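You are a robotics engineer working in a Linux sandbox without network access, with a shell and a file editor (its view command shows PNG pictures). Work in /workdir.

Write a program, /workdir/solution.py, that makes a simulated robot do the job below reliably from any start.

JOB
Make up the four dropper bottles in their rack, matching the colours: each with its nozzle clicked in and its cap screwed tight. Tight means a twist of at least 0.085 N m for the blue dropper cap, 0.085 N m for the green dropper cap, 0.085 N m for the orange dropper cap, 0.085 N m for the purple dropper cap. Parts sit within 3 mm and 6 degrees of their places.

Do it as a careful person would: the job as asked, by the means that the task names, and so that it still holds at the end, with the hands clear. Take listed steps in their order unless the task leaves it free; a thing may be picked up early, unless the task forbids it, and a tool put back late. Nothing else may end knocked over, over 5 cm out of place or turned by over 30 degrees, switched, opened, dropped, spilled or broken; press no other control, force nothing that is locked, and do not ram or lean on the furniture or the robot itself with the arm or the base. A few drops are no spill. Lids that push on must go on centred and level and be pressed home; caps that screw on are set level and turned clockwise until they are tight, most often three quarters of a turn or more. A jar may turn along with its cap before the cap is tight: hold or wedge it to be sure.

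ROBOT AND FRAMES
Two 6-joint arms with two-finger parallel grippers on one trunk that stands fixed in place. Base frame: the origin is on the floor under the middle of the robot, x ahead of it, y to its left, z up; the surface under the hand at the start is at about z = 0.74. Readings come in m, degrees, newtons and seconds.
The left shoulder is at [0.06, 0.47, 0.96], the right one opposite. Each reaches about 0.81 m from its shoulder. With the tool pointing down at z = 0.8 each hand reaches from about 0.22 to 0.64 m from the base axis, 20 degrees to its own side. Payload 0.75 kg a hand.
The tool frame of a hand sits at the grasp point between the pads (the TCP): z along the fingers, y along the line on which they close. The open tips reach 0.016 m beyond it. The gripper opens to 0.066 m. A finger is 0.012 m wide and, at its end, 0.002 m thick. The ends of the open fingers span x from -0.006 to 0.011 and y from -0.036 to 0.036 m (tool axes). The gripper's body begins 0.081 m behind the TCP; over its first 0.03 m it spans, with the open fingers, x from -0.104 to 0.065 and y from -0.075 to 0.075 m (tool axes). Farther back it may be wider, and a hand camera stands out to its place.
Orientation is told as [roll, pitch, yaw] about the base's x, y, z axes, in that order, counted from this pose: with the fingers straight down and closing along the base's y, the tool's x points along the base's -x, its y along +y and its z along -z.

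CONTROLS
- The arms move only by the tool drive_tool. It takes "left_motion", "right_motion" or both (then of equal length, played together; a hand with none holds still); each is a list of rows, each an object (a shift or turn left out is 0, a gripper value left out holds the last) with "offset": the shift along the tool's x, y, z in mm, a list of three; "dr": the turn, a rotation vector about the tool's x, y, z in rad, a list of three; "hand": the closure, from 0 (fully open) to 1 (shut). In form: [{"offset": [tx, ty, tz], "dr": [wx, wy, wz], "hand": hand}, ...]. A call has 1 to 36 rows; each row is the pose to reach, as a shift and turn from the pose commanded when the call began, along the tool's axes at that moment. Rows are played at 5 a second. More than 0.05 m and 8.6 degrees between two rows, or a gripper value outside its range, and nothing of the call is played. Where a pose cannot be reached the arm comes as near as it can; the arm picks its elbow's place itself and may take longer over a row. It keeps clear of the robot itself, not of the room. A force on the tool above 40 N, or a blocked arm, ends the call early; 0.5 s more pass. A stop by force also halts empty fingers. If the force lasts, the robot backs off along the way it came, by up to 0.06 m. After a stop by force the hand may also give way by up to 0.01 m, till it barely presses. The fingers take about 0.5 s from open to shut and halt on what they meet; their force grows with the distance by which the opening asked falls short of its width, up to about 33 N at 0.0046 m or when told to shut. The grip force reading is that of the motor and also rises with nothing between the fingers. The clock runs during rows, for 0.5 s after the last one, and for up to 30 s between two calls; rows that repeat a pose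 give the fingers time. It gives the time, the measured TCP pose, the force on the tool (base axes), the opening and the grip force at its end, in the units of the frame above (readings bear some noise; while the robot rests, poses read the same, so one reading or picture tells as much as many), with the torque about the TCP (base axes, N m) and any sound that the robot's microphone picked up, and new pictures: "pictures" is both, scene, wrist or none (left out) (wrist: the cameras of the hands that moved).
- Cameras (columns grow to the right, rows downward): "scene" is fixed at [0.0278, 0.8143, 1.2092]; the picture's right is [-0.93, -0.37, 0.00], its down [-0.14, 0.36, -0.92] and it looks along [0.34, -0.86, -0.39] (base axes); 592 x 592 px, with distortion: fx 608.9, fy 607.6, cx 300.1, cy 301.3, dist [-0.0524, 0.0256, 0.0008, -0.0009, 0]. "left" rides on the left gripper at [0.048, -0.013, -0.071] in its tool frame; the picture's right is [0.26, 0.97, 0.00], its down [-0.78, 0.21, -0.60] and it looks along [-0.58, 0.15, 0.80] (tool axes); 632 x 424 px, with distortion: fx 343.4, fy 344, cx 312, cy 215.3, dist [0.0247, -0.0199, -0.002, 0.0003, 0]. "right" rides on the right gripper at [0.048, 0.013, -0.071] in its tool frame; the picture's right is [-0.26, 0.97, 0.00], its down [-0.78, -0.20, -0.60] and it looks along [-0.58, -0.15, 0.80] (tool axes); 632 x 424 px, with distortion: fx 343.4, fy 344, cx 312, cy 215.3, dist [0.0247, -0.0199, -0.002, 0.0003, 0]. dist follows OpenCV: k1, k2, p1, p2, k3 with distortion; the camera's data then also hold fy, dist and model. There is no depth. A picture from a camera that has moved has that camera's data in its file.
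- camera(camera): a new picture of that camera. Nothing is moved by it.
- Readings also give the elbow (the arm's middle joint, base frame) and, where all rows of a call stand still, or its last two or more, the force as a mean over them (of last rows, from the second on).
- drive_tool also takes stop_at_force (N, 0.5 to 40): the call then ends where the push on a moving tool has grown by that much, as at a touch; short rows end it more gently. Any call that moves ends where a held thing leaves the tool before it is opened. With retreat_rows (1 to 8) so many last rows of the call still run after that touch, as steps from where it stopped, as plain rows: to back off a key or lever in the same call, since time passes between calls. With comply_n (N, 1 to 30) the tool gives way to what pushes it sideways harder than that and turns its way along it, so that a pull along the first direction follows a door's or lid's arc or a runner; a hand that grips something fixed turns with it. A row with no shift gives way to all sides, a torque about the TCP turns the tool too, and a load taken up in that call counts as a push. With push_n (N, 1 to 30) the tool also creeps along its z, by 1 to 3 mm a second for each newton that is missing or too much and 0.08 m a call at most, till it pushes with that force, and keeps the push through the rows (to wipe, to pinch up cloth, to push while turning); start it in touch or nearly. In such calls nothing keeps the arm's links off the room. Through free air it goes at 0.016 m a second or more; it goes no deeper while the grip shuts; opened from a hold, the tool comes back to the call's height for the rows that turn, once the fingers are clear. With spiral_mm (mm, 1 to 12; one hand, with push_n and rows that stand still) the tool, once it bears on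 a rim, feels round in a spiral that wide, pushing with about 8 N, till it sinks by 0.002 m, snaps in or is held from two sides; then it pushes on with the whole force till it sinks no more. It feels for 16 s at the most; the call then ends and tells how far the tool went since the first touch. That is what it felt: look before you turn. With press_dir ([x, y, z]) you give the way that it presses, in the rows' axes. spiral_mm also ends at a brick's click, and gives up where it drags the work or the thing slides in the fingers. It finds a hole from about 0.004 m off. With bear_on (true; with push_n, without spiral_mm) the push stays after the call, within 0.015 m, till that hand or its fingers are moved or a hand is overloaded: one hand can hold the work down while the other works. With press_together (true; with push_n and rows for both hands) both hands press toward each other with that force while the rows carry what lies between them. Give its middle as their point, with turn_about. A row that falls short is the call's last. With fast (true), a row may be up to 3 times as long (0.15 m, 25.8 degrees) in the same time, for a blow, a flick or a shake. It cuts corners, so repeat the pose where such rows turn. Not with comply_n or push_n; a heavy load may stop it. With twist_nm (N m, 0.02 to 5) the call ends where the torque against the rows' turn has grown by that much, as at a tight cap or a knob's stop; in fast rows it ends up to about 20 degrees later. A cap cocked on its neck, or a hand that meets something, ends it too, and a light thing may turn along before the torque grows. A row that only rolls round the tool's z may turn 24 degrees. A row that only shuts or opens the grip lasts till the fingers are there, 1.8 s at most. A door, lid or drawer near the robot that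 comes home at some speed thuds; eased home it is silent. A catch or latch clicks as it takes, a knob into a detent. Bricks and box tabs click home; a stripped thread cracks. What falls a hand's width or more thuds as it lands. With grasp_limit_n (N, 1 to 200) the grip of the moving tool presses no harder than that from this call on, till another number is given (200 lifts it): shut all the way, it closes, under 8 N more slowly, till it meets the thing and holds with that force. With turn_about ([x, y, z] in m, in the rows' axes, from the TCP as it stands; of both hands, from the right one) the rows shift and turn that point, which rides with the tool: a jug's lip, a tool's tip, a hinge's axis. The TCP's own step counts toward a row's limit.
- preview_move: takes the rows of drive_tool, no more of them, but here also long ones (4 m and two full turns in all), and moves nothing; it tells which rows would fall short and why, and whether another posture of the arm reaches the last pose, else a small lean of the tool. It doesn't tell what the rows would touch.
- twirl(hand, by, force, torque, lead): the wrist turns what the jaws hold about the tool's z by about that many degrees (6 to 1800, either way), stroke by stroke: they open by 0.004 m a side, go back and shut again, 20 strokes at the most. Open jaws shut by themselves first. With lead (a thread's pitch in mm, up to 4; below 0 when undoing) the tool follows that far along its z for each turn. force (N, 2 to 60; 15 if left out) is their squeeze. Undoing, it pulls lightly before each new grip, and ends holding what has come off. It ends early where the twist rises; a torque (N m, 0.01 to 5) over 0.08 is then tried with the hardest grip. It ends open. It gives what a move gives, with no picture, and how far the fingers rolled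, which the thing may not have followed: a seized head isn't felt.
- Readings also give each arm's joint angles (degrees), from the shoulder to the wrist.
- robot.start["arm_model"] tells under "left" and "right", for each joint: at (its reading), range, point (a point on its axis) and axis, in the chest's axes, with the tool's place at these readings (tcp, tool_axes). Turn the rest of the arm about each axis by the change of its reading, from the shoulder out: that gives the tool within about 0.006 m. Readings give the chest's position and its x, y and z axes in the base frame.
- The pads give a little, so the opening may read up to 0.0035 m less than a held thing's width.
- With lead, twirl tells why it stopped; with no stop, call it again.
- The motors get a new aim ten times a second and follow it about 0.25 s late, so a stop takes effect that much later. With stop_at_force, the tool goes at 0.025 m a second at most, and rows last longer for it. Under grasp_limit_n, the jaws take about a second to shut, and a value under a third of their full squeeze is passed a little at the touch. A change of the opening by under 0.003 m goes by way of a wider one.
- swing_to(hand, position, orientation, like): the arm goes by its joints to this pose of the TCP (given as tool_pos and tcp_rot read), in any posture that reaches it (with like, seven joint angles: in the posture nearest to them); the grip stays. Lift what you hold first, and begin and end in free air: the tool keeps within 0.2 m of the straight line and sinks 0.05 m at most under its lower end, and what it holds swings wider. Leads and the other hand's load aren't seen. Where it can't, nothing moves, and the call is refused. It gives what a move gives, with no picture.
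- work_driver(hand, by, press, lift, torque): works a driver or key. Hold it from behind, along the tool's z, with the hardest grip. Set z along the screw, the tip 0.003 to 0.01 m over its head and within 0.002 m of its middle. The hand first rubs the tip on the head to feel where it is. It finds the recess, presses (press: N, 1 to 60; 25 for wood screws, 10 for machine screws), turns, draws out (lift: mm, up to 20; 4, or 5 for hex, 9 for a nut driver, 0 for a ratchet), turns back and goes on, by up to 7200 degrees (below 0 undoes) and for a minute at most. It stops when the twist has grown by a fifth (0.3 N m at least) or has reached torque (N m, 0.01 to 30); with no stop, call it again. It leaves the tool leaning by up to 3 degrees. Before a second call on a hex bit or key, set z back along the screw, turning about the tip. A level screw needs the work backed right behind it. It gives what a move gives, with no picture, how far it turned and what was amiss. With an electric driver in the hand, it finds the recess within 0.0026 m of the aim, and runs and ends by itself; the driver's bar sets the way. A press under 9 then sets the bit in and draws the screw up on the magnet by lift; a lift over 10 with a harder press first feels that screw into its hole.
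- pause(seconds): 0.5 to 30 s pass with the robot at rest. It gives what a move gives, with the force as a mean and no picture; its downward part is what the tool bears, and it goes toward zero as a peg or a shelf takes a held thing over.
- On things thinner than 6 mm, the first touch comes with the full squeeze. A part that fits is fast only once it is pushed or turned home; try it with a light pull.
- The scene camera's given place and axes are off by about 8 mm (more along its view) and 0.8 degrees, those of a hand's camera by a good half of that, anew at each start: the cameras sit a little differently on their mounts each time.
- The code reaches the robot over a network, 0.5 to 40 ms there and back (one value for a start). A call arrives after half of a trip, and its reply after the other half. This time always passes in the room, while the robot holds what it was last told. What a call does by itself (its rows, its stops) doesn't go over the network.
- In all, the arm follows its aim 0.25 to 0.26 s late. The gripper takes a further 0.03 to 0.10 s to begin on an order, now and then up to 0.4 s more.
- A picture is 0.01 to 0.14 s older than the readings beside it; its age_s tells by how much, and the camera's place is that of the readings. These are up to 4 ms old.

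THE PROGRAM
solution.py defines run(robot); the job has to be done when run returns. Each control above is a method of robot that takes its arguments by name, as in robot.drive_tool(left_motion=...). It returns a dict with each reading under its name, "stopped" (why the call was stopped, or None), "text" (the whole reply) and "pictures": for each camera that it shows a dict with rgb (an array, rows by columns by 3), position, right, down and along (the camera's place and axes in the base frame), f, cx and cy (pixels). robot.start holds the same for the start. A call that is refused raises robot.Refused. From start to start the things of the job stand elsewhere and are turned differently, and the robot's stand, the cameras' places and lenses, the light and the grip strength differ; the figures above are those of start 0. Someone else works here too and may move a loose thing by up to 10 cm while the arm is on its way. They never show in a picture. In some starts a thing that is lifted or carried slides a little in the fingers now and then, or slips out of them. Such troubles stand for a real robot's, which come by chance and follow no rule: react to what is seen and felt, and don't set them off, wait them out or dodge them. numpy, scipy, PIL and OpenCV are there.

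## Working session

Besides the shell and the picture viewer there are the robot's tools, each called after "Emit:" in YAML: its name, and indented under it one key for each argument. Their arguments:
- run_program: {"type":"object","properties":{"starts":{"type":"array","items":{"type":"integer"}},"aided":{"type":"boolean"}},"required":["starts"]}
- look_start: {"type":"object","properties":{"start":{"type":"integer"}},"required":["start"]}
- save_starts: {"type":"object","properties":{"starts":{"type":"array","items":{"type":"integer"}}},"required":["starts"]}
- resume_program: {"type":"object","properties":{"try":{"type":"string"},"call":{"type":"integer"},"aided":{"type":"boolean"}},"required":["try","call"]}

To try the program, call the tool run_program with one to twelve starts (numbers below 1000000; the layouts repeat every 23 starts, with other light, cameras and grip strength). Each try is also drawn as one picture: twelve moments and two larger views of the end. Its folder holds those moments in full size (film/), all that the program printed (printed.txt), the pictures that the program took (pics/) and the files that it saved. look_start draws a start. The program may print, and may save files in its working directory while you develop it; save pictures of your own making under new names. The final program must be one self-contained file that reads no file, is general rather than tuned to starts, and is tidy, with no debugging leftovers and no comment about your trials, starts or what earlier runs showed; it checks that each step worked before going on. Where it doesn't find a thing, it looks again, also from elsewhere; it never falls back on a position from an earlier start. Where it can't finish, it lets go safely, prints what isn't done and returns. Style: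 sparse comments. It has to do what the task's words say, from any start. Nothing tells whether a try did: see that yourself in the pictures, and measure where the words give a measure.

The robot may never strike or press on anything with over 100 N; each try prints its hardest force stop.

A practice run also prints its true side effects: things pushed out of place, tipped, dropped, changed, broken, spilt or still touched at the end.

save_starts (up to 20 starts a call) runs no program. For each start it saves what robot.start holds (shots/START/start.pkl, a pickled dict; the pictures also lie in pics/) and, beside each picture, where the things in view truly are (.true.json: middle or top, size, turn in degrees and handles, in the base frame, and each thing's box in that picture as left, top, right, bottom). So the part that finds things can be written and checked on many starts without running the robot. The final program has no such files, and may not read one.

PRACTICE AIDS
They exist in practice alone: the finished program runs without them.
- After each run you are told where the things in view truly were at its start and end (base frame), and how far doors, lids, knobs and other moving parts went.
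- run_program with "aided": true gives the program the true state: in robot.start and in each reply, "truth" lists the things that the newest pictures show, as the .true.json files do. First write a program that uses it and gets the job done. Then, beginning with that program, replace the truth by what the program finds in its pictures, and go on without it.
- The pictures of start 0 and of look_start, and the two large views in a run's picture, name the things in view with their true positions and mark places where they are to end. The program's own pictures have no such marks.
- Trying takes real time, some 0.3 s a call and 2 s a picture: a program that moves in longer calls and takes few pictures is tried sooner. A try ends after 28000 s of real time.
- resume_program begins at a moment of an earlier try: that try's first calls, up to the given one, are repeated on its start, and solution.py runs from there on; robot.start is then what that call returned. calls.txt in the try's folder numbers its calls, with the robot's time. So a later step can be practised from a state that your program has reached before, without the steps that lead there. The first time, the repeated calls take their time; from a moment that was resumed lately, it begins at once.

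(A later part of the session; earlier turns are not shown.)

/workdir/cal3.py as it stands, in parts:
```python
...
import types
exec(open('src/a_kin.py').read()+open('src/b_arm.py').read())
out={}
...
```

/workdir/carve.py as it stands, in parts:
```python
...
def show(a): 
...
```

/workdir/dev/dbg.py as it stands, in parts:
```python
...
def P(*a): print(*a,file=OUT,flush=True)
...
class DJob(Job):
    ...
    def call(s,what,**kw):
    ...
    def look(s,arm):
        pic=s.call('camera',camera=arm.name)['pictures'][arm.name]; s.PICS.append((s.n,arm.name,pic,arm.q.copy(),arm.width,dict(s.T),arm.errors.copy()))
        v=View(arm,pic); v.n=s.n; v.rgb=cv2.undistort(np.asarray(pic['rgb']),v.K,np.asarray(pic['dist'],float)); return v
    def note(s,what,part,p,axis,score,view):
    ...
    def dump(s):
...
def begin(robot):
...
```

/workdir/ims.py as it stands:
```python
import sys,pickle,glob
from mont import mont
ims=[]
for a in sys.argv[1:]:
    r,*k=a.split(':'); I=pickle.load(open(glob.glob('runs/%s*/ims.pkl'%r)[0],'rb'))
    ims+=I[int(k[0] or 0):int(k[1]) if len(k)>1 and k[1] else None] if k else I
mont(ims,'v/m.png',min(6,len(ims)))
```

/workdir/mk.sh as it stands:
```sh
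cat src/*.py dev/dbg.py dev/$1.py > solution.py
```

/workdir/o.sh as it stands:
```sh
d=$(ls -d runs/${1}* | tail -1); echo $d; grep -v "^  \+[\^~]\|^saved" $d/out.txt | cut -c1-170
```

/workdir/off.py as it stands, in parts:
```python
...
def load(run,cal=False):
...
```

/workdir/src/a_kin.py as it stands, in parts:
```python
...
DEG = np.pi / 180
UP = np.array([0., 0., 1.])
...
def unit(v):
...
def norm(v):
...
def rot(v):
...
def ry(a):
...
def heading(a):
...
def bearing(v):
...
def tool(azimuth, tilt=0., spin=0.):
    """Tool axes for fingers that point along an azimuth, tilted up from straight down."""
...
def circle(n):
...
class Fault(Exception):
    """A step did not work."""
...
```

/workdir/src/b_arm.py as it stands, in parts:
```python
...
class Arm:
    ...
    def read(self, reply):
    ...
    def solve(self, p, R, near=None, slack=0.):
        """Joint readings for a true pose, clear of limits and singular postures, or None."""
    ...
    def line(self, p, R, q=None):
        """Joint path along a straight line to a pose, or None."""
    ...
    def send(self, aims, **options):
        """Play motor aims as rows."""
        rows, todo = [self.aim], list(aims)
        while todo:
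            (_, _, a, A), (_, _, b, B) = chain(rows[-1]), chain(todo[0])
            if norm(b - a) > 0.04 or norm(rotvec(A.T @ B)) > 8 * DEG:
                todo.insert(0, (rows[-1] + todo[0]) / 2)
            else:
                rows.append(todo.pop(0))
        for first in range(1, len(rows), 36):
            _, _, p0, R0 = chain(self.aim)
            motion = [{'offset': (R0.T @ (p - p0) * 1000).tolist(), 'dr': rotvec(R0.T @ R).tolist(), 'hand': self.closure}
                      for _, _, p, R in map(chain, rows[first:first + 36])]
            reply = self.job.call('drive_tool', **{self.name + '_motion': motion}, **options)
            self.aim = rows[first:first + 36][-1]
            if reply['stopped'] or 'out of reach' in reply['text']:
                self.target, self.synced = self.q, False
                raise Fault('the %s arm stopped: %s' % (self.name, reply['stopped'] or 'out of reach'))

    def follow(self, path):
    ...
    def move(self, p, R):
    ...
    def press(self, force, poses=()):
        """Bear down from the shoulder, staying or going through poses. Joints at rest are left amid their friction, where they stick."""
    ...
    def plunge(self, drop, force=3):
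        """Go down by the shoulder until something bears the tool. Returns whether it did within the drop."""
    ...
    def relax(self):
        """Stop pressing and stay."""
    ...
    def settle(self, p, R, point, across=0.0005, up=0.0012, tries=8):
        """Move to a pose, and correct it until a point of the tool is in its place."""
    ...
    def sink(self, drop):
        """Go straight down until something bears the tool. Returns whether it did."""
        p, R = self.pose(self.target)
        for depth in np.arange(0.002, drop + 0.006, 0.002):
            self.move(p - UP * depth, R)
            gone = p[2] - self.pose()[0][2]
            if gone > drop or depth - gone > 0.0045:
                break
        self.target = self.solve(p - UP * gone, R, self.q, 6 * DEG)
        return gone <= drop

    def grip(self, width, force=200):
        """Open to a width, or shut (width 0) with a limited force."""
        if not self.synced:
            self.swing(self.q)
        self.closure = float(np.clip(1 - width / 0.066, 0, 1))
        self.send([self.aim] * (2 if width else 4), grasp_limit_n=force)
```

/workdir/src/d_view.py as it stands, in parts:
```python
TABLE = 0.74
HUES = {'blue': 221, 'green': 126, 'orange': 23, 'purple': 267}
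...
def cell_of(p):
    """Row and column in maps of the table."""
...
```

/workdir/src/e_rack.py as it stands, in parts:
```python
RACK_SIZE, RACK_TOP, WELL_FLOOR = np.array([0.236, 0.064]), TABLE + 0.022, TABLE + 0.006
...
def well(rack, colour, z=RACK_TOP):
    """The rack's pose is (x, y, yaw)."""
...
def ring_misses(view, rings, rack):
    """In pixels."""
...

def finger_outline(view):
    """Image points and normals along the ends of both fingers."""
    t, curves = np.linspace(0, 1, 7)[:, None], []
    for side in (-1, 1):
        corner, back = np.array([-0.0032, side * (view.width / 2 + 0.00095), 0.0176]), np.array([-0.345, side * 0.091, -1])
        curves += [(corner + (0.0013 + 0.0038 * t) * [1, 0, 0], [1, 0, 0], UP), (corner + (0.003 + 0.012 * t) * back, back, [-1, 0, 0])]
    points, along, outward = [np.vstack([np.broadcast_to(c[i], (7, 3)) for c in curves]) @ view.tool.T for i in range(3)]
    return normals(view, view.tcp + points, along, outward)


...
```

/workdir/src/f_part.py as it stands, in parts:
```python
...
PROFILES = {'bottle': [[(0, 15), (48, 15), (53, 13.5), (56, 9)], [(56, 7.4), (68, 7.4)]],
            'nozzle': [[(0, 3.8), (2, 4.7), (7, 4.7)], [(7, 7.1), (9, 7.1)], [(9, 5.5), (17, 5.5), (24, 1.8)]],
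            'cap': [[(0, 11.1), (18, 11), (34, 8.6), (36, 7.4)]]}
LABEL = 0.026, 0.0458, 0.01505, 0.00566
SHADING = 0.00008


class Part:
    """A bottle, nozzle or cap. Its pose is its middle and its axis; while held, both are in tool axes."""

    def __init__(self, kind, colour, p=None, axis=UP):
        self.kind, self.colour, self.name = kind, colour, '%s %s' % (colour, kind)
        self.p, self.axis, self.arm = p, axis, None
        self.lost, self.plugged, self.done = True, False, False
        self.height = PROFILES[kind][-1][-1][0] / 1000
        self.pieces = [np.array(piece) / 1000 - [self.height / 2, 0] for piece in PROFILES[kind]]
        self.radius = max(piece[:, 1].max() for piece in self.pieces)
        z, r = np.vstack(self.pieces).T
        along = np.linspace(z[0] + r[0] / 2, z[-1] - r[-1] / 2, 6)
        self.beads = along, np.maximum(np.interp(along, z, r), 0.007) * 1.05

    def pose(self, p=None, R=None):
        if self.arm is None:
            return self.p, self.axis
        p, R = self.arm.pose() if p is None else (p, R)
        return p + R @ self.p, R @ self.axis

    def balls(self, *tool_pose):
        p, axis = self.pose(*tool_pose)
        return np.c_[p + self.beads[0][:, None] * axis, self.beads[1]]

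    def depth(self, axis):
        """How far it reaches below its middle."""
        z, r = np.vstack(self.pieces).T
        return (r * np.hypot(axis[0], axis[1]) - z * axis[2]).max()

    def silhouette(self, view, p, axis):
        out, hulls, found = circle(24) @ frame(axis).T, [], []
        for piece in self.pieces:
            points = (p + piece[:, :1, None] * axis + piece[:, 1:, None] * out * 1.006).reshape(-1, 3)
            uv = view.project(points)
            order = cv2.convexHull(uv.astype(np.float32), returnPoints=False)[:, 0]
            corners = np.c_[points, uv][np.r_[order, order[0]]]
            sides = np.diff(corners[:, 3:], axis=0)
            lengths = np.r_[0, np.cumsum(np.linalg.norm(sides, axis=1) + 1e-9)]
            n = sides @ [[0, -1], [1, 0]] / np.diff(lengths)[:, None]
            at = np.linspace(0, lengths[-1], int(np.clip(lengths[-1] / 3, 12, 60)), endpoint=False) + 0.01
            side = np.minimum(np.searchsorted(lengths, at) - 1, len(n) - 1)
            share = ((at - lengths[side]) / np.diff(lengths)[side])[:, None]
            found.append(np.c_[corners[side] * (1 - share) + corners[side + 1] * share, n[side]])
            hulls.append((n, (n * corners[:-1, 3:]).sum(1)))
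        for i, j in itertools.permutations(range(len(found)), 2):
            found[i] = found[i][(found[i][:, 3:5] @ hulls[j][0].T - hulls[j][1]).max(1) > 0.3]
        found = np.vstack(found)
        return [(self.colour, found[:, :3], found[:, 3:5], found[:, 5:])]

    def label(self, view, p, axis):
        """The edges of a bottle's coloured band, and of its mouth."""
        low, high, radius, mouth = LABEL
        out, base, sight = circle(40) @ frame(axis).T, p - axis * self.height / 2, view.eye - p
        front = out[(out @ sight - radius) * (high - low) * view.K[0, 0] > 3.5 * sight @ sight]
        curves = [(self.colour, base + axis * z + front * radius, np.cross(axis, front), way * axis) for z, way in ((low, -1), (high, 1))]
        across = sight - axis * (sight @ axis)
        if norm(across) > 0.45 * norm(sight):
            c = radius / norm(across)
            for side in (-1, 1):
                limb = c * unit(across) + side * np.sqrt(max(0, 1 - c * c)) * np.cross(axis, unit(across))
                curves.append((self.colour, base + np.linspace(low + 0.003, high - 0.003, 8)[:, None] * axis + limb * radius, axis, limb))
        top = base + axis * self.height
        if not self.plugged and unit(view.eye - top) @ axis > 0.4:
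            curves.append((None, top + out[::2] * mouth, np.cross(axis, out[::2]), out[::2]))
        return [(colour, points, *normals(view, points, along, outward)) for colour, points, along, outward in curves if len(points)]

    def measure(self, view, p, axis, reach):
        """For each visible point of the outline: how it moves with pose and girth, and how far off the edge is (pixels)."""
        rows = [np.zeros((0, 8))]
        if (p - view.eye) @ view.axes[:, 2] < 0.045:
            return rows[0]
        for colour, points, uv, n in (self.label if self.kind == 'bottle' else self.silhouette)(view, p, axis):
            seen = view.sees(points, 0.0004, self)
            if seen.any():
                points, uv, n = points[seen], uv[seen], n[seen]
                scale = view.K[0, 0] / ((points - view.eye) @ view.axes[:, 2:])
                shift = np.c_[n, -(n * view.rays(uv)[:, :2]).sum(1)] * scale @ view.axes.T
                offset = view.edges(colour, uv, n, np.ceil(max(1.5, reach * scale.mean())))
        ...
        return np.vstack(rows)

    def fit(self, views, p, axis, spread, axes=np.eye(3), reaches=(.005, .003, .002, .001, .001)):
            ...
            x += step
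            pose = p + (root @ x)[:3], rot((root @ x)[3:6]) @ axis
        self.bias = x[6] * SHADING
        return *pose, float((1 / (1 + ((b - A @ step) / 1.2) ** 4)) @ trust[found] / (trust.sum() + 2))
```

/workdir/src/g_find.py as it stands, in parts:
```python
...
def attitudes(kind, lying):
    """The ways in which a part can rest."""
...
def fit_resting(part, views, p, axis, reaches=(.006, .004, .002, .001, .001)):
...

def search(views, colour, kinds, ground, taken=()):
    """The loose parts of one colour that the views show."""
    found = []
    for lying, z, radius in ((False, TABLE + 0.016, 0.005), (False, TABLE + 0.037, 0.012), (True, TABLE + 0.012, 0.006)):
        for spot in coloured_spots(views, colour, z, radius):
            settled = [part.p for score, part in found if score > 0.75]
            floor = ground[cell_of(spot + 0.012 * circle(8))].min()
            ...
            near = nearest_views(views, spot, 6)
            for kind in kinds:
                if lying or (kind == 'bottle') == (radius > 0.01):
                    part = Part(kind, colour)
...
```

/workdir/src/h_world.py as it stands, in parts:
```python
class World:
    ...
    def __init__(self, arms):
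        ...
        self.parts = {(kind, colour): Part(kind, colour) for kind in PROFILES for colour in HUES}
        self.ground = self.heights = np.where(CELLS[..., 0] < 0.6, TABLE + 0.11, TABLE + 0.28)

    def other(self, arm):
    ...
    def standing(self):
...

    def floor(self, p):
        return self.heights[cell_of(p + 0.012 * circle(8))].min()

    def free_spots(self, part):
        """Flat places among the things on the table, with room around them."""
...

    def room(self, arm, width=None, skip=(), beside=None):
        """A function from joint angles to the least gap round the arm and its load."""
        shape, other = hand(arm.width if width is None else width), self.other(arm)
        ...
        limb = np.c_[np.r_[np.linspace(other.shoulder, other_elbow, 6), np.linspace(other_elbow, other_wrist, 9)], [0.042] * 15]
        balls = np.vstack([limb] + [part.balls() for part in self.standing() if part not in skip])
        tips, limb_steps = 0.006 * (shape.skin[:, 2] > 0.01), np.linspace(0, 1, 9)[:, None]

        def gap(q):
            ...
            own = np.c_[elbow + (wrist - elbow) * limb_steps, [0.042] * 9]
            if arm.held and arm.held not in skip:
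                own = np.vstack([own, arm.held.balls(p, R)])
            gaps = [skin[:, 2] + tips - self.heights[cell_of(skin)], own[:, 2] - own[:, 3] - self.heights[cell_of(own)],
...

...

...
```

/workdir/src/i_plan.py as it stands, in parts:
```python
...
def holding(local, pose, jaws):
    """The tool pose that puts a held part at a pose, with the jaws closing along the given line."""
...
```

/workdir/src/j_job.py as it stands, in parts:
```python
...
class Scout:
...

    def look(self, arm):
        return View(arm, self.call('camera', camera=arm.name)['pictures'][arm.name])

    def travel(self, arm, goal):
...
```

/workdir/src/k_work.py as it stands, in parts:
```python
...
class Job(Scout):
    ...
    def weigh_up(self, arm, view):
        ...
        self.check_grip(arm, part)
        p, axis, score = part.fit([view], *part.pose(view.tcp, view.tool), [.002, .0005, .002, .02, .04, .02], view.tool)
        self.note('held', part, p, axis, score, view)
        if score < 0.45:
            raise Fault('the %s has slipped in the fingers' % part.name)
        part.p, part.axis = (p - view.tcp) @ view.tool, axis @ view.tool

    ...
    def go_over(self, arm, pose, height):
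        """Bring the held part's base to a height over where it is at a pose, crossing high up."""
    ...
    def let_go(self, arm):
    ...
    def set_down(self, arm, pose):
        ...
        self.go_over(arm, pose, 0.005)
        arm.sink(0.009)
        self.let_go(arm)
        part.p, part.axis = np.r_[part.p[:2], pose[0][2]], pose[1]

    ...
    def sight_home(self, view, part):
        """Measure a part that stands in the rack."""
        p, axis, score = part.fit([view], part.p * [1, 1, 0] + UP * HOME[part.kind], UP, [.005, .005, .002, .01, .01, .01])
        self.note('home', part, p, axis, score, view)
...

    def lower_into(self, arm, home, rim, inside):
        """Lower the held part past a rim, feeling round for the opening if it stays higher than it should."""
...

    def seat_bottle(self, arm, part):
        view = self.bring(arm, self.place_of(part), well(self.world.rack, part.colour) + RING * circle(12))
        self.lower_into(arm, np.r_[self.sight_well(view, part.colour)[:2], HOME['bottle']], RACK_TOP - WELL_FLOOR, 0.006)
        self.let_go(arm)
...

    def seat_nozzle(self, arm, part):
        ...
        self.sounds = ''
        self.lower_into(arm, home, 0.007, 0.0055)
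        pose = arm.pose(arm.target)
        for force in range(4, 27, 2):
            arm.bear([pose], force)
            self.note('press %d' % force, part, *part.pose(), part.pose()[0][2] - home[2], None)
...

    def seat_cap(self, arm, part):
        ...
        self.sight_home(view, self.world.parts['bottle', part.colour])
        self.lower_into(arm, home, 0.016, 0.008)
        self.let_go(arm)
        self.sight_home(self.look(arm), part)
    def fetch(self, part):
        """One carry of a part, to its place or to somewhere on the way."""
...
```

```bash
cd /workdir; python - <<'E'
s=open('src/j_job.py').read()
s=s.replace("""    def look(self, arm):
        return View""","""    def look(self, arm):
        self.call('pause', seconds=0.5)
        return View""")
open('src/j_job.py','w').write(s)
s=open('dev/dbg.py').read()
s=s.replace("        pic=s.call('camera'","        s.call('pause',seconds=0.5); pic=s.call('camera'")
open('dev/dbg.py','w').write(s)
s=open('src/b_arm.py').read()
s=s.replace("rows, todo = [self.aim], list(aims)\n","rows, todo = [self.aim], list(aims) + [aims[-1]]\n")
s=s.replace("self.send([self.aim] * (2 if width else 4), grasp_limit_n=force)","self.send([self.aim] * (1 if width else 3), grasp_limit_n=force)")
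s=s.replace("""        for depth in np.arange(0.002, drop + 0.006, 0.002):
            self.move(p - UP * depth, R)
            gone = p[2] - self.pose()[0][2]
            if gone > drop or depth - gone > 0.0045:
                break
        self.target = self.solve(p - UP * gone, R, self.q, 6 * DEG)
        return gone <= drop
""","""        for depth in np.linspace(0, drop, int(drop / 0.003) + 2)[1:]:
            self.move(p - UP * depth, R)
            if depth - (p[2] - self.pose()[0][2]) > 0.004:
                self.relax()
                return True
        return False
""").replace("Go straight down until something bears the tool. Returns whether it did.","Go straight down. Returns whether something stopped the tool.")
open('src/b_arm.py','w').write(s)
s=open('src/k_work.py').read()
s=s.replace("[.002, .0005, .002, .02, .04, .02], view.tool)","[.001, .0004, .001, .02, .04, .02], view.tool)").replace("if score < 0.45:\n            raise Fault('the %s has slipped","if score < 0.35:\n            raise Fault('the %s has slipped")
s=s.replace("[.005, .005, .002, .01, .01, .01]","[.005, .005, .0012, .01, .01, .01]")
s=s.replace("        arm.sink(0.009)\n","        arm.plunge(0.01)\n")
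a=s.index("    def lower_into"); b=s.index("    def seat_bottle")
s=s[:a]+'''    def lower_into(self, arm, home, rim, rest):
        """Lower the held part past a rim to where it rests (both as heights over its home), feeling round for the opening."""
        part = arm.held
        over = lambda: part.pose()[0][2] - home[2]
        arc = (arm.shoulder[2] - home[2]) * unit((home - arm.shoulder) * [1, 1, 0]) / norm((home - arm.shoulder)[:2])
        self.go_over(arm, (home + arc * (0.005 if part.kind == 'nozzle' else 0.001), UP), rim + 0.0035)
        self.note('over', part, *part.pose(), over(), None)
        (p, R), touch = arm.pose(), np.inf
        for ways in [[]] + [radius * arc for radius in (0.0015, 0.003, 0.0045) for arc in np.split(circle(12), 4)]:
            if len(ways):
                arm.press(3, [(p + way, R) for way in ways])
            if over() < touch - 0.002 and over() > rest + 0.007:
                arm.relax()
                arm.sink(over() - rest - 0.004)
            arm.plunge(0.01)
            self.note('felt', part, *part.pose(), over(), None)
            touch = over()
            if touch < 0.6 * rim + 0.4 * rest:
                return
        raise Fault('the %s does not go in' % part.name)

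'''+s[b:]
s=s.replace("RACK_TOP - WELL_FLOOR, 0.006)","RACK_TOP - WELL_FLOOR, 0)")
s=s.replace("0.007, 0.0055)\n        pose = arm.pose(arm.target)\n","0.007, 0.0045)\n").replace("arm.bear([pose], force)","arm.press(force)").replace("range(4, 27, 2)","range(6, 27, 2)")
s=s.replace("self.lower_into(arm, home, 0.016, 0.008)\n        self.let_go(arm)","self.lower_into(arm, home, 0.013, 0.003)\n        self.screw(arm, part)\n        self.let_go(arm)")
open('src/k_work.py','w').write(s)
E
cat > dev/h2.py <<'E'
def screw(s,arm,part):
    cap,bot=part.name,part.colour+' bottle'; last=[None,0.]
    def log(w):
        c,b=s.T[cap],s.T[bot]; rel=c['yaw']-b['yaw']
        if last[0] is not None: last[1]+=(rel-last[0]+180)%360-180
        last[0]=rel; p,R=arm.pose()
        P(s.n,w,'rel %d cap y%d t%d bot y%d t%d'%(last[1],c['yaw'],c['tilt'],b['yaw'],b['tilt']),'z %.0f'%(c['centre'][2]*1e3),'est',(part.pose()[0]-mid)*1e3,'F %.0f Tz %.2f lag %.2f w %.1f'%(arm.force[2],arm.torque[2],(arm.aim[5]-arm.q[5])/DEG,arm.width*1e3))
    mid=part.pose()[0]; R=arm.pose()[1]; lean=np.arctan2(-part.axis[0],-part.axis[2]); local=(part.p*[1,0,1],np.array([-np.sin(lean),0,-np.cos(lean)]))
    if abs(lean)<4*DEG: local=(local[0],-UP)
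    jaws=bearing(R[:,1]); log('on')
    pose=lambda a: holding(local,(mid,UP),heading(a))
    def reach(a,step):
        q=arm.solve(*pose(a),arm.q,4*DEG); gap=s.world.room(arm,0.032,[p for p in s.world.parts.values() if p.colour==part.colour])
        for k in range(40):
            n=arm.solve(*pose(a+step),q)
            if n is None or gap(n)<0.003 or abs(n-q).max()>20*DEG: break
            a,q=a+step,n
        return a
    lo,hi=reach(jaws,-7.5*DEG),reach(jaws,7.5*DEG); P('range',(lo-jaws)/DEG,(hi-jaws)/DEG,'lean',lean/DEG)
    a=jaws; turned=0
    def back():
        nonlocal a
        arm.relax(); arm.grip(0.032); path=[]
        for x in np.linspace(a,hi,int((hi-a)/(7*DEG))+2): path.append(arm.solve(*pose(x),path[-1] if path else arm.q,4*DEG))
        arm.follow(path); a=hi; arm.settle(*pose(a),local[0]); arm.grip(0,200); log('regrip')
    def turn(by,force):
        nonlocal a,turned
        if a-by<lo-1e-6: back()
        arm.press(force,[pose(x) for x in np.linspace(a,a-by,int(by/(7.6*DEG))+2)[1:]]); a-=by; turned+=by; log('F%d turn %d'%(force,turned/DEG))
    while turned<640*DEG: turn(30*DEG if turned<360*DEG or abs(lean)>.1 else 30*DEG,5)
    if a-lo<100*DEG: back()
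    for f in (12,18,24,28):
        if a-lo<30*DEG: back()
        arm.press(f); log('press %d'%f)
        for k in range(2): turn(15*DEG,f)
DJob.screw=screw
def run(robot):
    J=begin(robot)
    try:
        for c in ('green','purple'):
            part=J.world.parts['cap',c]
            for k in range(5):
                if not part.done: J.fetch(part)
    except Exception: P(traceback.format_exc()[-420:])
    finally: J.dump()
E
sh mk.sh h2; echo /workdir/runs/022_start4/purple_nozzle.pkl > resume.txt
```

```text
(no output)
```

Emit:
resume_program:
  try: "022_start4"
  call: 342
  aided: true

```text
start 4: the program ran to its end; ended at 459 s after 122 calls; force stops 0; side effects: drop cap purple is still touched; picture: runs/025_start4/film.png
truly, at the start (base frame, m): dropper rack middle [0.463, 0.049, 0.751], turned -90.0 degrees; blue dropper bottle middle [0.388, 0.194, 0.774], turned -1.0 degrees; green dropper bottle middle [0.545, 0.198, 0.774], turned 35.0 degrees; orange dropper bottle middle [0.446, 0.514, 0.774], turned 62.0 degrees; purple dropper bottle middle [0.307, 0.2, 0.774], turned -166.0 degrees; blue dropper nozzle middle [0.577, 0.024, 0.752], turned -136.0 degrees; blue dropper cap middle [0.462, -0.259, 0.762], turned 116.0 degrees; green dropper nozzle middle [0.34, -0.073, 0.752], turned 56.0 degrees; green dropper cap middle [0.365, 0.081, 0.758], turned 152.0 degrees; orange dropper nozzle middle [0.597, 0.103, 0.752], turned 156.0 degrees; orange dropper cap middle [0.448, -0.116, 0.758], turned -164.0 degrees; purple dropper nozzle middle [0.6, -0.073, 0.752], turned -139.0 degrees; purple dropper cap middle [0.568, -0.248, 0.762], turned -69.0 degrees; job tray middle [0.475, 0.347, 0.746], turned -90.0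 degrees; job tray middle [0.485, -0.277, 0.748], turned -74.0 degrees
truly, at the end (base frame, m): dropper rack middle [0.463, 0.049, 0.751], turned -90.0 degrees; blue dropper bottle middle [0.465, 0.136, 0.78], turned -16.0 degrees; green dropper bottle middle [0.465, 0.077, 0.78], turned 44.0 degrees; orange dropper bottle middle [0.464, 0.02, 0.78], turned 8.0 degrees; purple dropper bottle middle [0.464, -0.038, 0.78], turned 41.0 degrees; blue dropper nozzle middle [0.577, 0.024, 0.752], turned -136.0 degrees; blue dropper cap middle [0.462, -0.259, 0.762], turned 116.0 degrees; green dropper cap middle [0.465, 0.077, 0.821], turned 121.0 degrees; orange dropper nozzle middle [0.464, 0.02, 0.819], turned 142.0 degrees; orange dropper cap middle [0.448, -0.116, 0.758], turned -164.0 degrees; purple dropper nozzle middle [0.464, -0.038, 0.819], turned -128.0 degrees; purple dropper cap middle [0.477, -0.052, 0.855], turned -45.0 degrees; job tray middle [0.485, -0.277, 0.748], turned -74.0 degrees; leaflet middle [0.743, 0.065, 0.873], turned -89.0 degrees; job tray middle [0.475, 0.347, 0.746], turned -90.0 degrees
```

```bash
cd /workdir; sh o.sh
```

```text
runs/025_start4
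349 hover green cap [365.   81.2 758.2] 0.78 err [-0.   0.2  0.2] t0 y152 
361 gripped green cap  0.0  l loc [-0.  -0.   3.9] lean 0/0 w 20.8 F -0
365 held green cap [460.7  57.2 856. ] 0.46 err [ 1.7  1.2 -0. ] t1 y161 l loc [-0.3 -0.4  3.5] lean 0/1 w 20.8 F -1
365 home green nozzle [465.4  79.7 819.1] 0.77 err [0.4 1.7 0.1] t3 y76 
365 home green bottle [464.9  80.1 780. ] 0.65 err [-0.1  2.1 -0. ] t0 y8 
375 over green cap [465.5  78.8 841.5] 20.4 err [ 1.5  1.8 -0.5] t0 y161 l loc [-0.3 -0.1  3.8] lean 0/1 w 20.8 F -5
384 felt green cap [465.5  79.3 823.4] 2.4 err [ 1.5  2.3 -0.6] t1 y161 F 5 defl [ 1.1  0.5 -0.4 -0.5] push [ 0.4  0.2 -0.  -0. ]
384 on rel 0 cap y161 t1 bot y8 t1 z 824 est [0. 0. 0.] F 5 Tz -0.03 lag 0.11 w 20.8
range -165.0 164.99999999999994 lean 0.374830144897136
385 F5 turn 29 rel -27 cap y132 t1 bot y6 t1 z 824 est [ 0.8 -0.8 -0.4] F 7 Tz 0.01 lag 0.22 w 20.6
386 F5 turn 59 rel -55 cap y102 t1 bot y4 t1 z 823 est [-0.  -1.3 -0.7] F 11 Tz 0.07 lag 0.32 w 20.6
387 F5 turn 90 rel -83 cap y72 t1 bot y2 t1 z 823 est [-1.  -0.5 -1.2] F 8 Tz 0.02 lag 0.07 w 20.6
388 F5 turn 119 rel -111 cap y42 t1 bot y0 t1 z 823 est [-1.1  0.1 -1.4] F 6 Tz 0.00 lag -0.03 w 20.6
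389 F5 turn 149 rel -140 cap y12 t1 bot y-1 t1 z 823 est [-0.6  0.5 -1.3] F 8 Tz 0.02 lag 0.15 w 20.6
402 regrip rel -140 cap y12 t1 bot y-1 t1 z 823 est [-0.  -0.1 -1.7] F 2 Tz -0.05 lag 0.03 w 20.8
403 F5 turn 179 rel -167 cap y-18 t1 bot y-4 t1 z 823 est [ 0.1  0.2 -2.4] F 9 Tz 0.01 lag -0.01 w 20.8
404 F5 turn 209 rel -195 cap y-48 t1 bot y-6 t1 z 822 est [ 0.5 -0.2 -2.8] F 10 Tz 0.01 lag 0.34 w 20.8
405 F5 turn 239 rel -224 cap y-78 t1 bot y-7 t1 z 822 est [ 0.2  0.  -3.3] F 10 Tz 0.02 lag 0.04 w 20.8
406 F5 turn 270 rel -252 cap y-108 t1 bot y-9 t1 z 822 est [ 0.1  0.2 -3.5] F 10 Tz 0.04 lag -0.09 w 20.8
407 F5 turn 300 rel -281 cap y-138 t1 bot y-10 t1 z 821 est [ 1.1 -0.5 -3.7] F 12 Tz 0.00 lag 0.06 w 20.8
408 F5 turn 330 rel -308 cap y-167 t1 bot y-12 t1 z 821 est [ 0.4 -0.2 -4. ] F 12 Tz 0.04 lag 0.30 w 20.8
409 F5 turn 360 rel -337 cap y162 t1 bot y-14 t1 z 821 est [-0.2  0.6 -4.2] F 11 Tz 0.02 lag 0.20 w 20.8
410 F5 turn 390 rel -365 cap y133 t1 bot y-15 t1 z 821 est [-0.2  0.7 -4.4] F 10 Tz 0.03 lag 0.36 w 20.8
411 F5 turn 420 rel -393 cap y103 t1 bot y-17 t1 z 821 est [-0.1  0.6 -4.7] F 9 Tz 0.01 lag 0.14 w 20.8
412 F5 turn 450 rel -422 cap y73 t0 bot y-18 t0 z 820 est [ 0.6  0.7 -5. ] F 8 Tz 0.02 lag 0.10 w 20.8
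413 F5 turn 480 rel -428 cap y43 t0 bot y-42 t0 z 820 est [ 1.   0.3 -5.1] F 9 Tz -0.01 lag 0.33 w 20.8
426 regrip rel -428 cap y43 t1 bot y-42 t1 z 821 est [ 0.3 -0.2  0.5] F 0 Tz 0.01 lag -0.05 w 20.8
427 F5 turn 510 rel -428 cap y13 t1 bot y-72 t1 z 820 est [-0.  -0.5 -0.3] F 10 Tz 0.02 lag 0.39 w 20.8
428 F5 turn 540 rel -431 cap y-17 t1 bot y-99 t1 z 820 est [ 0.4 -0.5 -0.5] F 12 Tz 0.01 lag 0.25 w 20.8
429 F5 turn 570 rel -434 cap y-47 t1 bot y-126 t1 z 820 est [ 0.1 -0.4 -0.6] F 12 Tz 0.08 lag 0.16 w 20.8
430 F5 turn 599 rel -434 cap y-77 t1 bot y-156 t0 z 820 est [-0.2  0.5 -0.6] F 8 Tz 0.01 lag 0.26 w 20.8
431 F5 turn 629 rel -434 cap y-107 t1 bot y174 t1 z 820 est [-0.   0.3 -0.6] F 10 Tz 0.06 lag 0.18 w 20.8
432 F5 turn 659 rel -433 cap y-136 t1 bot y144 t1 z 820 est [ 0.   0.4 -0.7] F 11 Tz 0.05 lag 0.32 w 20.8
433 press 12 rel -434 cap y-137 t1 bot y144 t0 z 820 est [ 0.3  0.6 -1. ] F 14 Tz 0.01 lag -0.01 w 20.8
434 F12 turn 674 rel -436 cap y-151 t1 bot y132 t1 z 820 est [ 0.7  0.5 -1.2] F 17 Tz 0.05 lag 0.52 w 20.8
435 F12 turn 689 rel -436 cap y-165 t1 bot y118 t1 z 820 est [ 0.9  0.6 -1.5] F 16 Tz 0.05 lag 0.67 w 20.8
436 press 18 rel -436 cap y-166 t1 bot y117 t1 z 820 est [-0.2  2.1 -4.9] F 20 Tz 0.03 lag 0.14 w 20.9
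437 F18 turn 704 rel -436 cap y-171 t1 bot y112 t1 z 820 est [ -0.6   2.4 -10.6] F 19 Tz 0.09 lag 0.54 w 20.9
438 F18 turn 719 rel -436 cap y180 t1 bot y103 t1 z 820 est [  0.9   0.7 -12.7] F 22 Tz 0.08 lag 0.57 w 20.6
439 press 24 rel -436 cap y180 t0 bot y103 t0 z 820 est [  1.    0.6 -12.9] F 32 Tz 0.00 lag 0.18 w 20.8
440 F24 turn 734 rel -436 cap y166 t0 bot y89 t0 z 820 est [  0.4   1.  -12.9] F 28 Tz 0.08 lag 0.75 w 20.8
441 F24 turn 749 rel -436 cap y151 t0 bot y74 t0 z 820 est [  0.3   0.6 -13. ] F 30 Tz 0.17 lag 1.19 w 20.8
442 press 28 rel -436 cap y150 t0 bot y73 t0 z 820 est [  0.3   0.6 -13. ] F 31 Tz 0.07 lag 0.09 w 20.8
443 F28 turn 764 rel -436 cap y136 t0 bot y59 t0 z 820 est [  0.7   0.2 -13.1] F 33 Tz 0.12 lag 0.96 w 20.8
444 F28 turn 779 rel -436 cap y121 t0 bot y44 t0 z 820 est [  0.8   0.2 -13.1] F 33 Tz 0.19 lag 1.06 w 20.8
449 home green cap [464.1  79.7 819.9] 0.85 err [-0.9  2.7 -1.1] t0 y121 
456 hover purple cap [ 570.1 -244.2  761.9] 0.90 err [ 2.1  3.8 -0.1] t0 y-69 
460 gripped purple cap  0.0  r loc [-2.3 -0.   5.3] lean 24/0 w 21.4 F 4
464 held purple cap [477.9 -48.3 855.7] 0.61 err [0.9 3.7 0.7] t0 y-45 r loc [-2.   0.5  5. ] lean 25/0 w 21.4 F 1
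464 home purple nozzle [463.9 -34.9 819.1] 0.77 err [-0.1  3.1  0.1] t0 y-128 
464 home purple bottle [463.5 -35.6 781. ] 0.33 err [-0.5  2.4  1. ] t0 y41 
eat_' + part.kind)(arm, part)
  File "solution.py", line 1356, in seat_cap
    self.sight_home(view, self.world.parts['bottle', part.colour])
  File "solution.py", line 1304, in sight_home
    raise Fault('the %s is not where it was' % part.name)
<run_path>.Fault: the purple bottle is not where it was

calls 464 pics 5 clock 0 real 305 cpu 2
```

```bash
cd /workdir; python - <<'E'
import pickle,numpy as np
D=pickle.load(open('runs/025_start4/data.pkl','rb'))
for i,l in enumerate(D['log']):
    n=343+i
    if n in(361,362,384,385,389,390,391,392,393,402,403,426,427,436,437,438,444,460,461): print(n,l[0],{k:v for k,v in l[1].items() if 'motion' not in k},len(l[1].get('left_motion',[])),l[2]['clock'],l[2]['left_grip_width'],l[2]['left_finger_force'],l[2]['left_wrist_torque'],l[2]['right_finger_force'])
print([ (343+i,l[0][0],round(l[2].get('clock',0)-D['log'][i-1][2].get('clock',0),1)) for i,l in enumerate(D['log']) if 389<=343+i<=403])
E
python ims.py 025
```

```text
361 drive_tool {'grasp_limit_n': 20} 4 322.6 0.0208 18.2 [-0.03, -0.21, -0.05] 0.0
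362 drive_tool {} 6 324.4 0.0208 18.1 [-0.31, -0.12, 0.03] 0.1
384 drive_tool {} 2 345.0 0.0208 18.6 [-0.08, -0.25, -0.03] 0.0
385 drive_tool {} 5 346.5 0.0206 17.6 [-0.22, -0.24, 0.01] 0.0
389 drive_tool {} 5 352.8 0.0206 18.3 [-0.12, -0.23, 0.02] 0.1
390 drive_tool {} 2 353.7 0.0206 18.5 [-0.2, -0.03, 0.02] 0.1
391 drive_tool {'grasp_limit_n': 200} 2 355.3 0.0316 0.0 [0.28, 0.14, -0.07] 0.0
392 drive_tool {} 36 363.0 0.0316 0.1 [0.13, 0.23, 0.01] 0.0
393 drive_tool {} 11 365.7 0.0316 0.1 [-0.03, -0.16, -0.07] 0.0
402 drive_tool {'grasp_limit_n': 200} 4 374.7 0.0208 22.3 [0.34, 0.25, -0.05] 0.1
403 drive_tool {} 6 376.4 0.0208 22.6 [-0.09, -0.13, 0.01] 0.0
426 drive_tool {'grasp_limit_n': 200} 4 413.9 0.0208 23.1 [0.15, 0.28, 0.01] 0.0
427 drive_tool {} 6 415.7 0.0208 23.0 [0.15, 0.13, 0.02] 0.0
436 drive_tool {} 2 427.5 0.0209 23.2 [0.17, 0.23, 0.03] 0.1
437 drive_tool {} 3 428.6 0.0209 23.2 [0.07, 0.11, 0.09] 0.0
438 drive_tool {} 3 429.7 0.0206 23.1 [0.15, 0.17, 0.08] 0.1
444 drive_tool {} 3 436.2 0.0208 22.6 [0.28, 0.28, 0.19] 0.1
460 drive_tool {'grasp_limit_n': 20} 0 454.6 0.0375 0.1 [0.12, -0.05, -0.01] 17.8
461 drive_tool {} 0 456.3 0.0375 0.0 [0.07, -0.09, 0.01] 18.1
[(389, 'd', 1.6), (390, 'd', 0.9), (391, 'd', 1.6), (392, 'd', 7.7), (393, 'd', 2.7), (394, 'd', 1.0), (395, 'd', 0.9), (396, 'd', 0.9), (397, 'd', 0.9), (398, 'd', 1.0), (399, 'd', 0.9), (400, 'd', 0.9), (401, 'd', 1.0), (402, 'd', 1.5), (403, 'd', 1.7)]
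```

```bash
cd /workdir; mkdir -p old/v2; cp src/*.py old/v2/; python - <<'E'
s=open('src/f_part.py').read()
a=s.index("LABEL = "); b=s.index("    def silhouette")
s=s[:a]+'''LABEL = 0.026, 0.0458, 0.01505, 0.00566
# Height of a fitted part's middle over that of its bottle.
SEAT = {'bottle': 0., 'nozzle': 0.039, 'cap': 0.041}
SHADING = 0.00008


class Part:
    """A bottle, nozzle or cap. Its pose is its middle and its axis; while held, both are in tool axes."""

    def __init__(self, kind, colour, p=None, top=None):
        self.kind, self.colour, self.name = kind, colour, '%s %s' % (colour, kind)
        self.p, self.axis, self.arm, self.top = p, UP, None, top
        self.lost, self.placed, self.tight, self.faults = True, False, False, 0
        self.height = PROFILES[kind][-1][-1][0] / 1000
        self.pieces = [np.array(piece) / 1000 - [self.height / 2, 0] for piece in PROFILES[kind]]
        z, r = np.vstack(self.pieces).T
        along = np.linspace(z[0] + r[0] / 2, z[-1] - r[-1] / 2, 6)
        self.beads = np.c_[along, np.maximum(np.interp(along, z, r), 0.007) * 1.05]

    @property
    def capped(self):
        return self.top is not None and self.top.kind == 'cap'

    def take_on(self, top):
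        """A nozzle or cap becomes part of this bottle."""
        if top.arm:
            top.arm.held = None
        self.top, top.p, top.arm, top.placed, top.lost = top, None, None, True, False

    def pose(self, p=None, R=None):
        if self.arm is None:
            return self.p, self.axis
        p, R = self.arm.pose() if p is None else (p, R)
        return p + R @ self.p, R @ self.axis

    def balls(self, *tool_pose):
        p, axis = self.pose(*tool_pose)
        beads = np.vstack([self.beads, self.top.beads + [SEAT[self.top.kind], 0]]) if self.top else self.beads
        return np.c_[p + beads[:, :1] * axis, beads[:, 1]]

    def depth(self, axis):
        """How far it reaches below its middle."""
        z, r = np.vstack(self.pieces).T
        return (r * np.hypot(axis[0], axis[1]) - z * axis[2]).max()

'''+s[b:]
s=s.replace("        for piece in self.pieces:\n            points","        for piece in self.pieces[-2:] if self.placed else self.pieces:\n            points")
s=s.replace("if not self.plugged and unit","if not self.top and unit")
s=s.replace('''    def measure(self''','''    def outline(self, view, p, axis):
        if self.kind != 'bottle':
            return self.silhouette(view, p, axis)
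        return self.label(view, p, axis) + (self.top.silhouette(view, p + SEAT[self.top.kind] * axis, axis) if self.top else [])

    def measure(self''')
s=s.replace("(self.label if self.kind == 'bottle' else self.silhouette)(view, p, axis)","self.outline(view, p, axis)")
s=s.replace("        self.bias = x[6] * SHADING\n","")
open('src/f_part.py','w').write(s)

s=open('src/e_rack.py').read()
s=s.replace('''def finger_outline''','''def fit_rack(sights, rack):
    def errors(x):
        return np.concatenate([ring_misses(view, rings, rack + x * 0.01) for view, rings in sights] + [x * [1, 1, 0.5]])

    return rack + least_squares(errors, np.zeros(3), loss='soft_l1', f_scale=0.5).x * 0.01


def finger_outline''')
open('src/e_rack.py','w').write(s)

s=open('src/g_find.py').read()
s=s.replace('''def search(views, colour, kinds, ground, taken=()):
    """The loose parts of one colour that the views show."""
    found = []''','''def search(views, wanted, ground, taken):
    """Where the views show these loose parts, all of one colour."""
    found, colour = [], wanted[0].colour''')
s=s.replace("settled = [part.p for score, part in found if score > 0.75]","settled = [p for score, _, p, _ in found if score > 0.75]")
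a=s.index("            for kind in kinds:\n                if lying or")
s=s[:a]+'''            for part in wanted:
                if lying or (part.kind == 'bottle') == (radius > 0.01):
                    tries = [fit_resting(part, near[:4], np.r_[spot[:2], floor + part.depth(axis)], axis, (.008, .005, .002))
                             for axis in attitudes(part.kind, lying)]
                    p, axis, score = max(tries, key=lambda t: t[2])
                    if score > 0.3:
                        p, axis, score = fit_resting(part, near, np.r_[p[:2], floor + part.depth(axis)], axis)
                        found.append((score - 0.05 * lying, part, p, axis))
        if set(wanted) == {part for score, part, _, _ in found if score > 0.75}:
            break
    best = {}
    for score, part, p, axis in sorted(found, key=lambda f: -f[0]):
        if score > 0.5 and part not in best and all(norm((p - other)[:2]) > 0.014 for other, _ in best.values()):
            best[part] = p, axis
    return best
'''
open('src/g_find.py','w').write(s)

s=open('src/h_world.py').read()
s=s.replace('''        self.ground = self.heights''','''        self.bottles = [self.parts['bottle', colour] for colour in HUES]
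        self.ground = self.heights''',1)
s=s.replace('''    def floor(self, p):
        return self.heights[cell_of(p + 0.012 * circle(8))].min()
''','''    def home(self, part, colour=None):
        return well(self.rack, colour or part.colour, WELL_FLOOR + 0.034 + SEAT[part.kind])

    def bottle_for(self, part):
        return self.parts['bottle', part.colour]

    def full_rack(self):
        return [Part('bottle', b.colour, self.home(b), Part('cap', b.colour)) for b in self.bottles]
''')
s=s.replace("def room(self, arm, width=None, skip=(), beside=None):","def room(self, arm, width=None, things=None, beside=None):")
s=s.replace('''"""A function from joint angles to the least gap round the arm and its load."""''','''"""A function from joint angles to the least gap round the arm and, unless the things to avoid are named, its load."""''')
s=s.replace("        balls = np.vstack([limb] + [part.balls() for part in self.standing() if part not in skip])\n","""        load = arm.held if things is None else None
        things = self.standing() + [other.held] * bool(other.held) if things is None else things
        balls = np.vstack([limb] + [part.balls() for part in things])
""")
s=s.replace("""            if arm.held and arm.held not in skip:
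                own = np.vstack([own, arm.held.balls(p, R)])""","""            if load:
                own = np.vstack([own, load.balls(p, R)])""")
open('src/h_world.py','w').write(s)
E
cat > src/i_plan.py <<'E'


OPENING = {'bottle': 0.048, 'nozzle': 0.028, 'cap': 0.038}
PADS, BACK, LIFT = np.array([0, 0, 0.01]), 0.045, 0.05
# Angles between the fingers and the part's axis, for carries from and to standing (1), lying (0) or upside down (-1).
LEANS = {(1, 1): (0, 6, 12, 18, 24, 35, 45, -20, -35), (0, 1): (-42, -48, -51, 48, 55, 59, 62),
         (0, 0): (90, 65, 115, -90, -65, -115), (-1, 0): (128, 135, -135, -142)}
# The table leaves no room for more lean than this; a part that is set down a little askew rights itself.
MOST_LEAN = -40 * DEG, 51 * DEG
Grip = collections.namedtuple('Grip', 'p axis handle')


def attitude(axis):
    return int(round(axis[2] * 0.8))


def basis(z, y):
    y = unit(y - z * (y @ z))
    return np.c_[np.cross(y, z), y, z]


def lean_of(axis):
    return np.arctan2(-axis[0], -axis[2])


def in_hand(part, lean, upright=True):
    """The part's middle and axis in the axes of a tool that holds it, and what the fingers close on."""
    s, c = np.sin(lean * DEG), np.cos(lean * DEG)
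    axis, handle = np.array([-s, 0, -c]), 'cap' if part.capped and upright else part.kind
    along = {'bottle': 0.004 * upright, 'cap': -0.0055 + SEAT['cap'] * part.capped,
             'nozzle': 0.006 * (abs(s) + abs(c)) - 0.0013 if upright else 0.002}[handle]
    offset = 0.0035 * np.sign(s) * (part.kind == 'nozzle' and not upright and abs(lean) < 63)
    return Grip(PADS - axis * along + offset * np.array([-c, 0, s]), axis, handle)


def holding(grip, pose, jaws):
    """The tool pose that puts a held part at a pose, with the jaws closing along the given line."""
    axis, lean = grip[1], lean_of(grip[1])
    if attitude(pose[1]) == 1 and abs(lean) < 68 * DEG:
        axis = ry(np.clip(lean, *MOST_LEAN) - lean) @ axis
    R = basis(pose[1], jaws) @ basis(axis, np.array([0., 1, 0])).T
    return pose[0] - R @ grip[0], R


class Planner:
    """Finds how to bring a part to its place, setting it down on the way if need be."""

    def __init__(self, world, part):
        self.world, self.part, self.rooms = world, part, {}
        self.things, self.full_rack = [other for other in world.standing() if other is not part], world.full_rack()

    def room(self, arm, handle, p, full):
        things = tuple(other for other in self.things + self.full_rack * full if norm((other.p - p)[:2]) > 0.008)
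        if (arm, handle, things) not in self.rooms:
            self.rooms[arm, handle, things] = self.world.room(arm, OPENING[handle], things, (self.world.other(arm).rest, 0.066))
        return self.rooms[arm, handle, things]

    def stance(self, arm, grip, pose, full=False):
        """The cost and joint angles of the best way to hold the part at a pose (with the rack as it is, or full), or None."""
        facing, lying, options = heading(arm.facing(pose[0])), attitude(pose[1]) == 0, []
        square = unit(np.cross(pose[1], UP if lying else facing))
        for turn in (0, 180) if lying else range(-180, 180, 15):
            p, R = holding(grip, pose, rot(pose[1] * turn * DEG) @ square)
            q = arm.solve(p, R) if R[2, 2] < -0.3 else None
            if q is not None:
                strain = 4 * abs(R[:, 2] @ np.cross(UP, facing)) + 0.1 * abs(q[5]) + 3 * max(0, 0.7 - q[2]) + 2 * max(0, 0.5 - abs(q[4]))
                options.append((strain, p, R, q))
        best, room = None, self.room(arm, grip.handle, pose[0], full)
        for strain, p, R, q in sorted(options, key=lambda option: option[0]):
            if best and best[0] < strain:
                break
            gap = room(q)
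            if gap > 0.003:
                near = [arm.solve(p + way, R, q) for way in (-BACK * R[:, 2], LIFT * UP)]
                if all(n is not None and room(n) > 0.006 for n in near):
                    cost = strain + 12 * max(0, 1 - gap / 0.012) ** 2
                    best = (cost, q) if not best or cost < best[0] else best
        return best

    def shut_in(self):
        """Whether a full rack would leave no way to pick the part up."""
        part, stands = self.part, attitude(self.part.axis)
        leans = [lean for (start, _), leans in LEANS.items() if start == stands for lean in leans]
        return not any(self.stance(arm, in_hand(part, lean, stands == 1), part.pose(), True) for arm in self.world.arms for lean in leans)

    def plan(self, direct=True):
        """The first carry on the way home: arm, grip, joint angles to pick up, and pose to set down (None for home)."""
        part = self.part
        poses = [part.pose(), (self.world.home(part), UP)]

        @functools.lru_cache(None)
        def stance(arm, lean, upright, i):
            return self.stance(arm, in_hand(part, lean, upright), poses[i], i > 1 and part.kind != 'bottle')

        def carries(i, targets):
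            stands = attitude(poses[i][1])
            for j, rest in targets.items():
                leans = LEANS.get((stands, attitude(poses[j][1])), ()) if j > 1 or stands == 1 and (direct or i) else ()
                for arm, lean in itertools.product(self.world.arms, leans):
                    first = stance(arm, lean, stands == 1, i)
                    second = first and stance(arm, lean, stands == 1, j)
                    if second:
                        awkward = (lean < 0) + abs(lean) / 25 if stands == 1 else stands == 0 and lean in (-51, 62)
                        yield rest + 2 + first[0] + second[0] + awkward + 3 * norm(poses[i][0] - poses[j][0]), arm, lean, first[1], j

        targets, spots = {1: 0.}, None
        for axes in ([], [UP], [UP], attitudes(part.kind, True)):
            spots = spots or axes and self.spots()
            first = len(poses)
            poses += [(spot + UP * part.depth(axis), axis) for axis in axes for spot in spots]
            costs = {i: min((carry[0] for carry in carries(i, targets)), default=None) for i in range(first, len(poses))}
            targets.update({i: cost for i, cost in costs.items() if cost})
            best = min(carries(0, targets), key=lambda carry: carry[0], default=None)
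            if best:
                _, arm, lean, q, j = best
                return arm, in_hand(part, lean, attitude(part.axis) == 1), q, poses[j] if j > 1 else None
        raise Fault('no way to handle the ' + part.name)

    def spots(self):
        """A spread of free places: near the part, between the arms and near its home."""
        free, chosen = self.world.free_spots(self.part), []
        for wish, count in ((self.part.pose()[0], 6), (np.array([0.34, 0, TABLE]), 14), (self.world.home(self.part), 17)):
            for spot in sorted(free, key=lambda spot: norm(spot - wish)):
                if len(chosen) < count and all(norm(spot - other) > 0.045 for other in chosen):
                    chosen.append(spot)
        return chosen

    def meeting(self, arm, grip):
        """Where the other hand can hold the bottle that an arm carries by its cap.

        Returns the joint angles to bring it there, the other hand's grip and joint angles, and those for twisting."""
        holder, best = self.world.other(arm), None
        side, upright = in_hand(self.part, 90, False), in_hand(self.part, 0)
        side = side._replace(p=side.p - 0.005 * UP)
        room = self.world.room(arm, OPENING['cap'], self.things, (holder.rest, 0.066))
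        for z, x, y, turn in itertools.product((0.85, 0.88, 0.91), (0.32, 0.38, 0.44), (0.04, 0.1, -0.02), (0, -20, 20)):
            pose = np.array([x, arm.side * y, z]), UP
            jaws = arm.facing(pose[0]) + np.pi / 2
            own = [holding(grip, pose, heading(jaws))] + [holding(upright, pose, heading(jaws + a * DEG)) for a in (50, 25, 0, -25, -50)]
            own += [(p - BACK * R[:, 2], R) for p, R in own[:2]]
            p, R = holding(side, pose, heading(holder.facing(pose[0]) + (90 + turn) * DEG))
            mine, theirs = [arm.solve(*at) for at in own], [holder.solve(p - back * R[:, 2], R) for back in (0, BACK)]
            if any(q is None for q in mine + theirs) or min(abs(q[4]) for q in theirs) < 20 * DEG:
                continue
            gaps = [room(q) for q in mine] + [self.world.room(holder, OPENING['bottle'], self.things, (q, OPENING['cap']))(t)
                                              for q in mine[:6] for t in theirs]
            gaps += [np.min(np.linalg.norm(other.balls()[:, :3] - pose[0] + 0.034 * UP, axis=1)) - 0.035 for other in self.things]
            merit = min(min(gaps), 0.015) - 0.05 * (z - 0.85) - 0.00005 * abs(turn) - 0.01 * max(0, 0.9 - min(q[2] for q in mine))
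            if min(gaps) > 0.006 and (not best or merit > best[0]):
                best = merit, mine[0], side, theirs[0], mine[1]
        if not best:
            raise Fault('no room to tighten the ' + self.part.top.name)
        return best[1:]
E
sed -i '1s/^/import collections\n/' src/a_kin.py; cat t24.py
```

```text
from off import *
from tab import truth
import time,sys
def tpose(t):
    y=t['yaw']*DEG; k=t['tilt']*DEG
    return np.array(t['centre']),np.array([np.sin(k)*np.cos(y),np.sin(k)*np.sin(y),np.cos(k)])
def world_of(s):
    T=truth(s); W=World([L,Rr]); r=T['dropper rack']; rack=np.r_[r['centre'][:2],r['yaw']*DEG]; G=np.full(GRID,TABLE)
    for k in('job trayL','job trayR'):
        if k in T:
            i=within_box(np.array(T[k]['centre']),T[k]['yaw']*DEG,T[k]['size'][:2]); G[i>-.002]=TRAY_RIM; G[i>.008]=TRAY_FLOOR
            if k[-1]=='R': G[(i>0)&(abs((CELLS-T[k]['centre'][:2])@heading(T[k]['yaw']*DEG+np.pi/2)[:2]-.047)<.019)]=TRAY_STRIP
    l=T.get('leaflet')
    if l:
        loc=(CELLS-l['centre'][:2])@rz(l['yaw']*DEG)[:2,:2]; G=np.where(abs(loc[...,0])<.225,np.maximum(G,np.minimum(TABLE+(loc[...,1]+.103)*1.5,1.01)),G)
    W.ground=G; W.set_rack(rack)
    for (k,c),P in W.parts.items():
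        t=T.get('%s dropper %s'%(c,k))
        if t: P.p,P.axis=tpose(t)
    return W
Z={'bottle':.78,'nozzle':.819,'cap':.821}
if __name__=='__main__':
  L.q,Rr.q=L.rest,Rr.rest
  for s in map(int,sys.argv[1:]) if sys.argv[1:] else range(23):
    W=world_of(s); out=''; t0=time.time()
    for (k,c),P in W.parts.items():
        goal=(well(W.rack,c,Z[k]),UP); out+=' '
        if P.p is None: out+='?'
        else:
          for n in range(5):
            try: arm,loc,q,to=Planner(W,P).plan(goal)
            except Fault: out+='FAIL(%s %s)'%(P.name,P.p); break
            out+='%s%.0f'%(arm.name[0],np.arctan2(-loc[1][0],-loc[1][2])/DEG); P.p,P.axis=to
            if to is goal: break
        P.p,P.axis=goal; P.done=True
    print(s,'%.0fs'%(time.time()-t0),out,flush=True)
```

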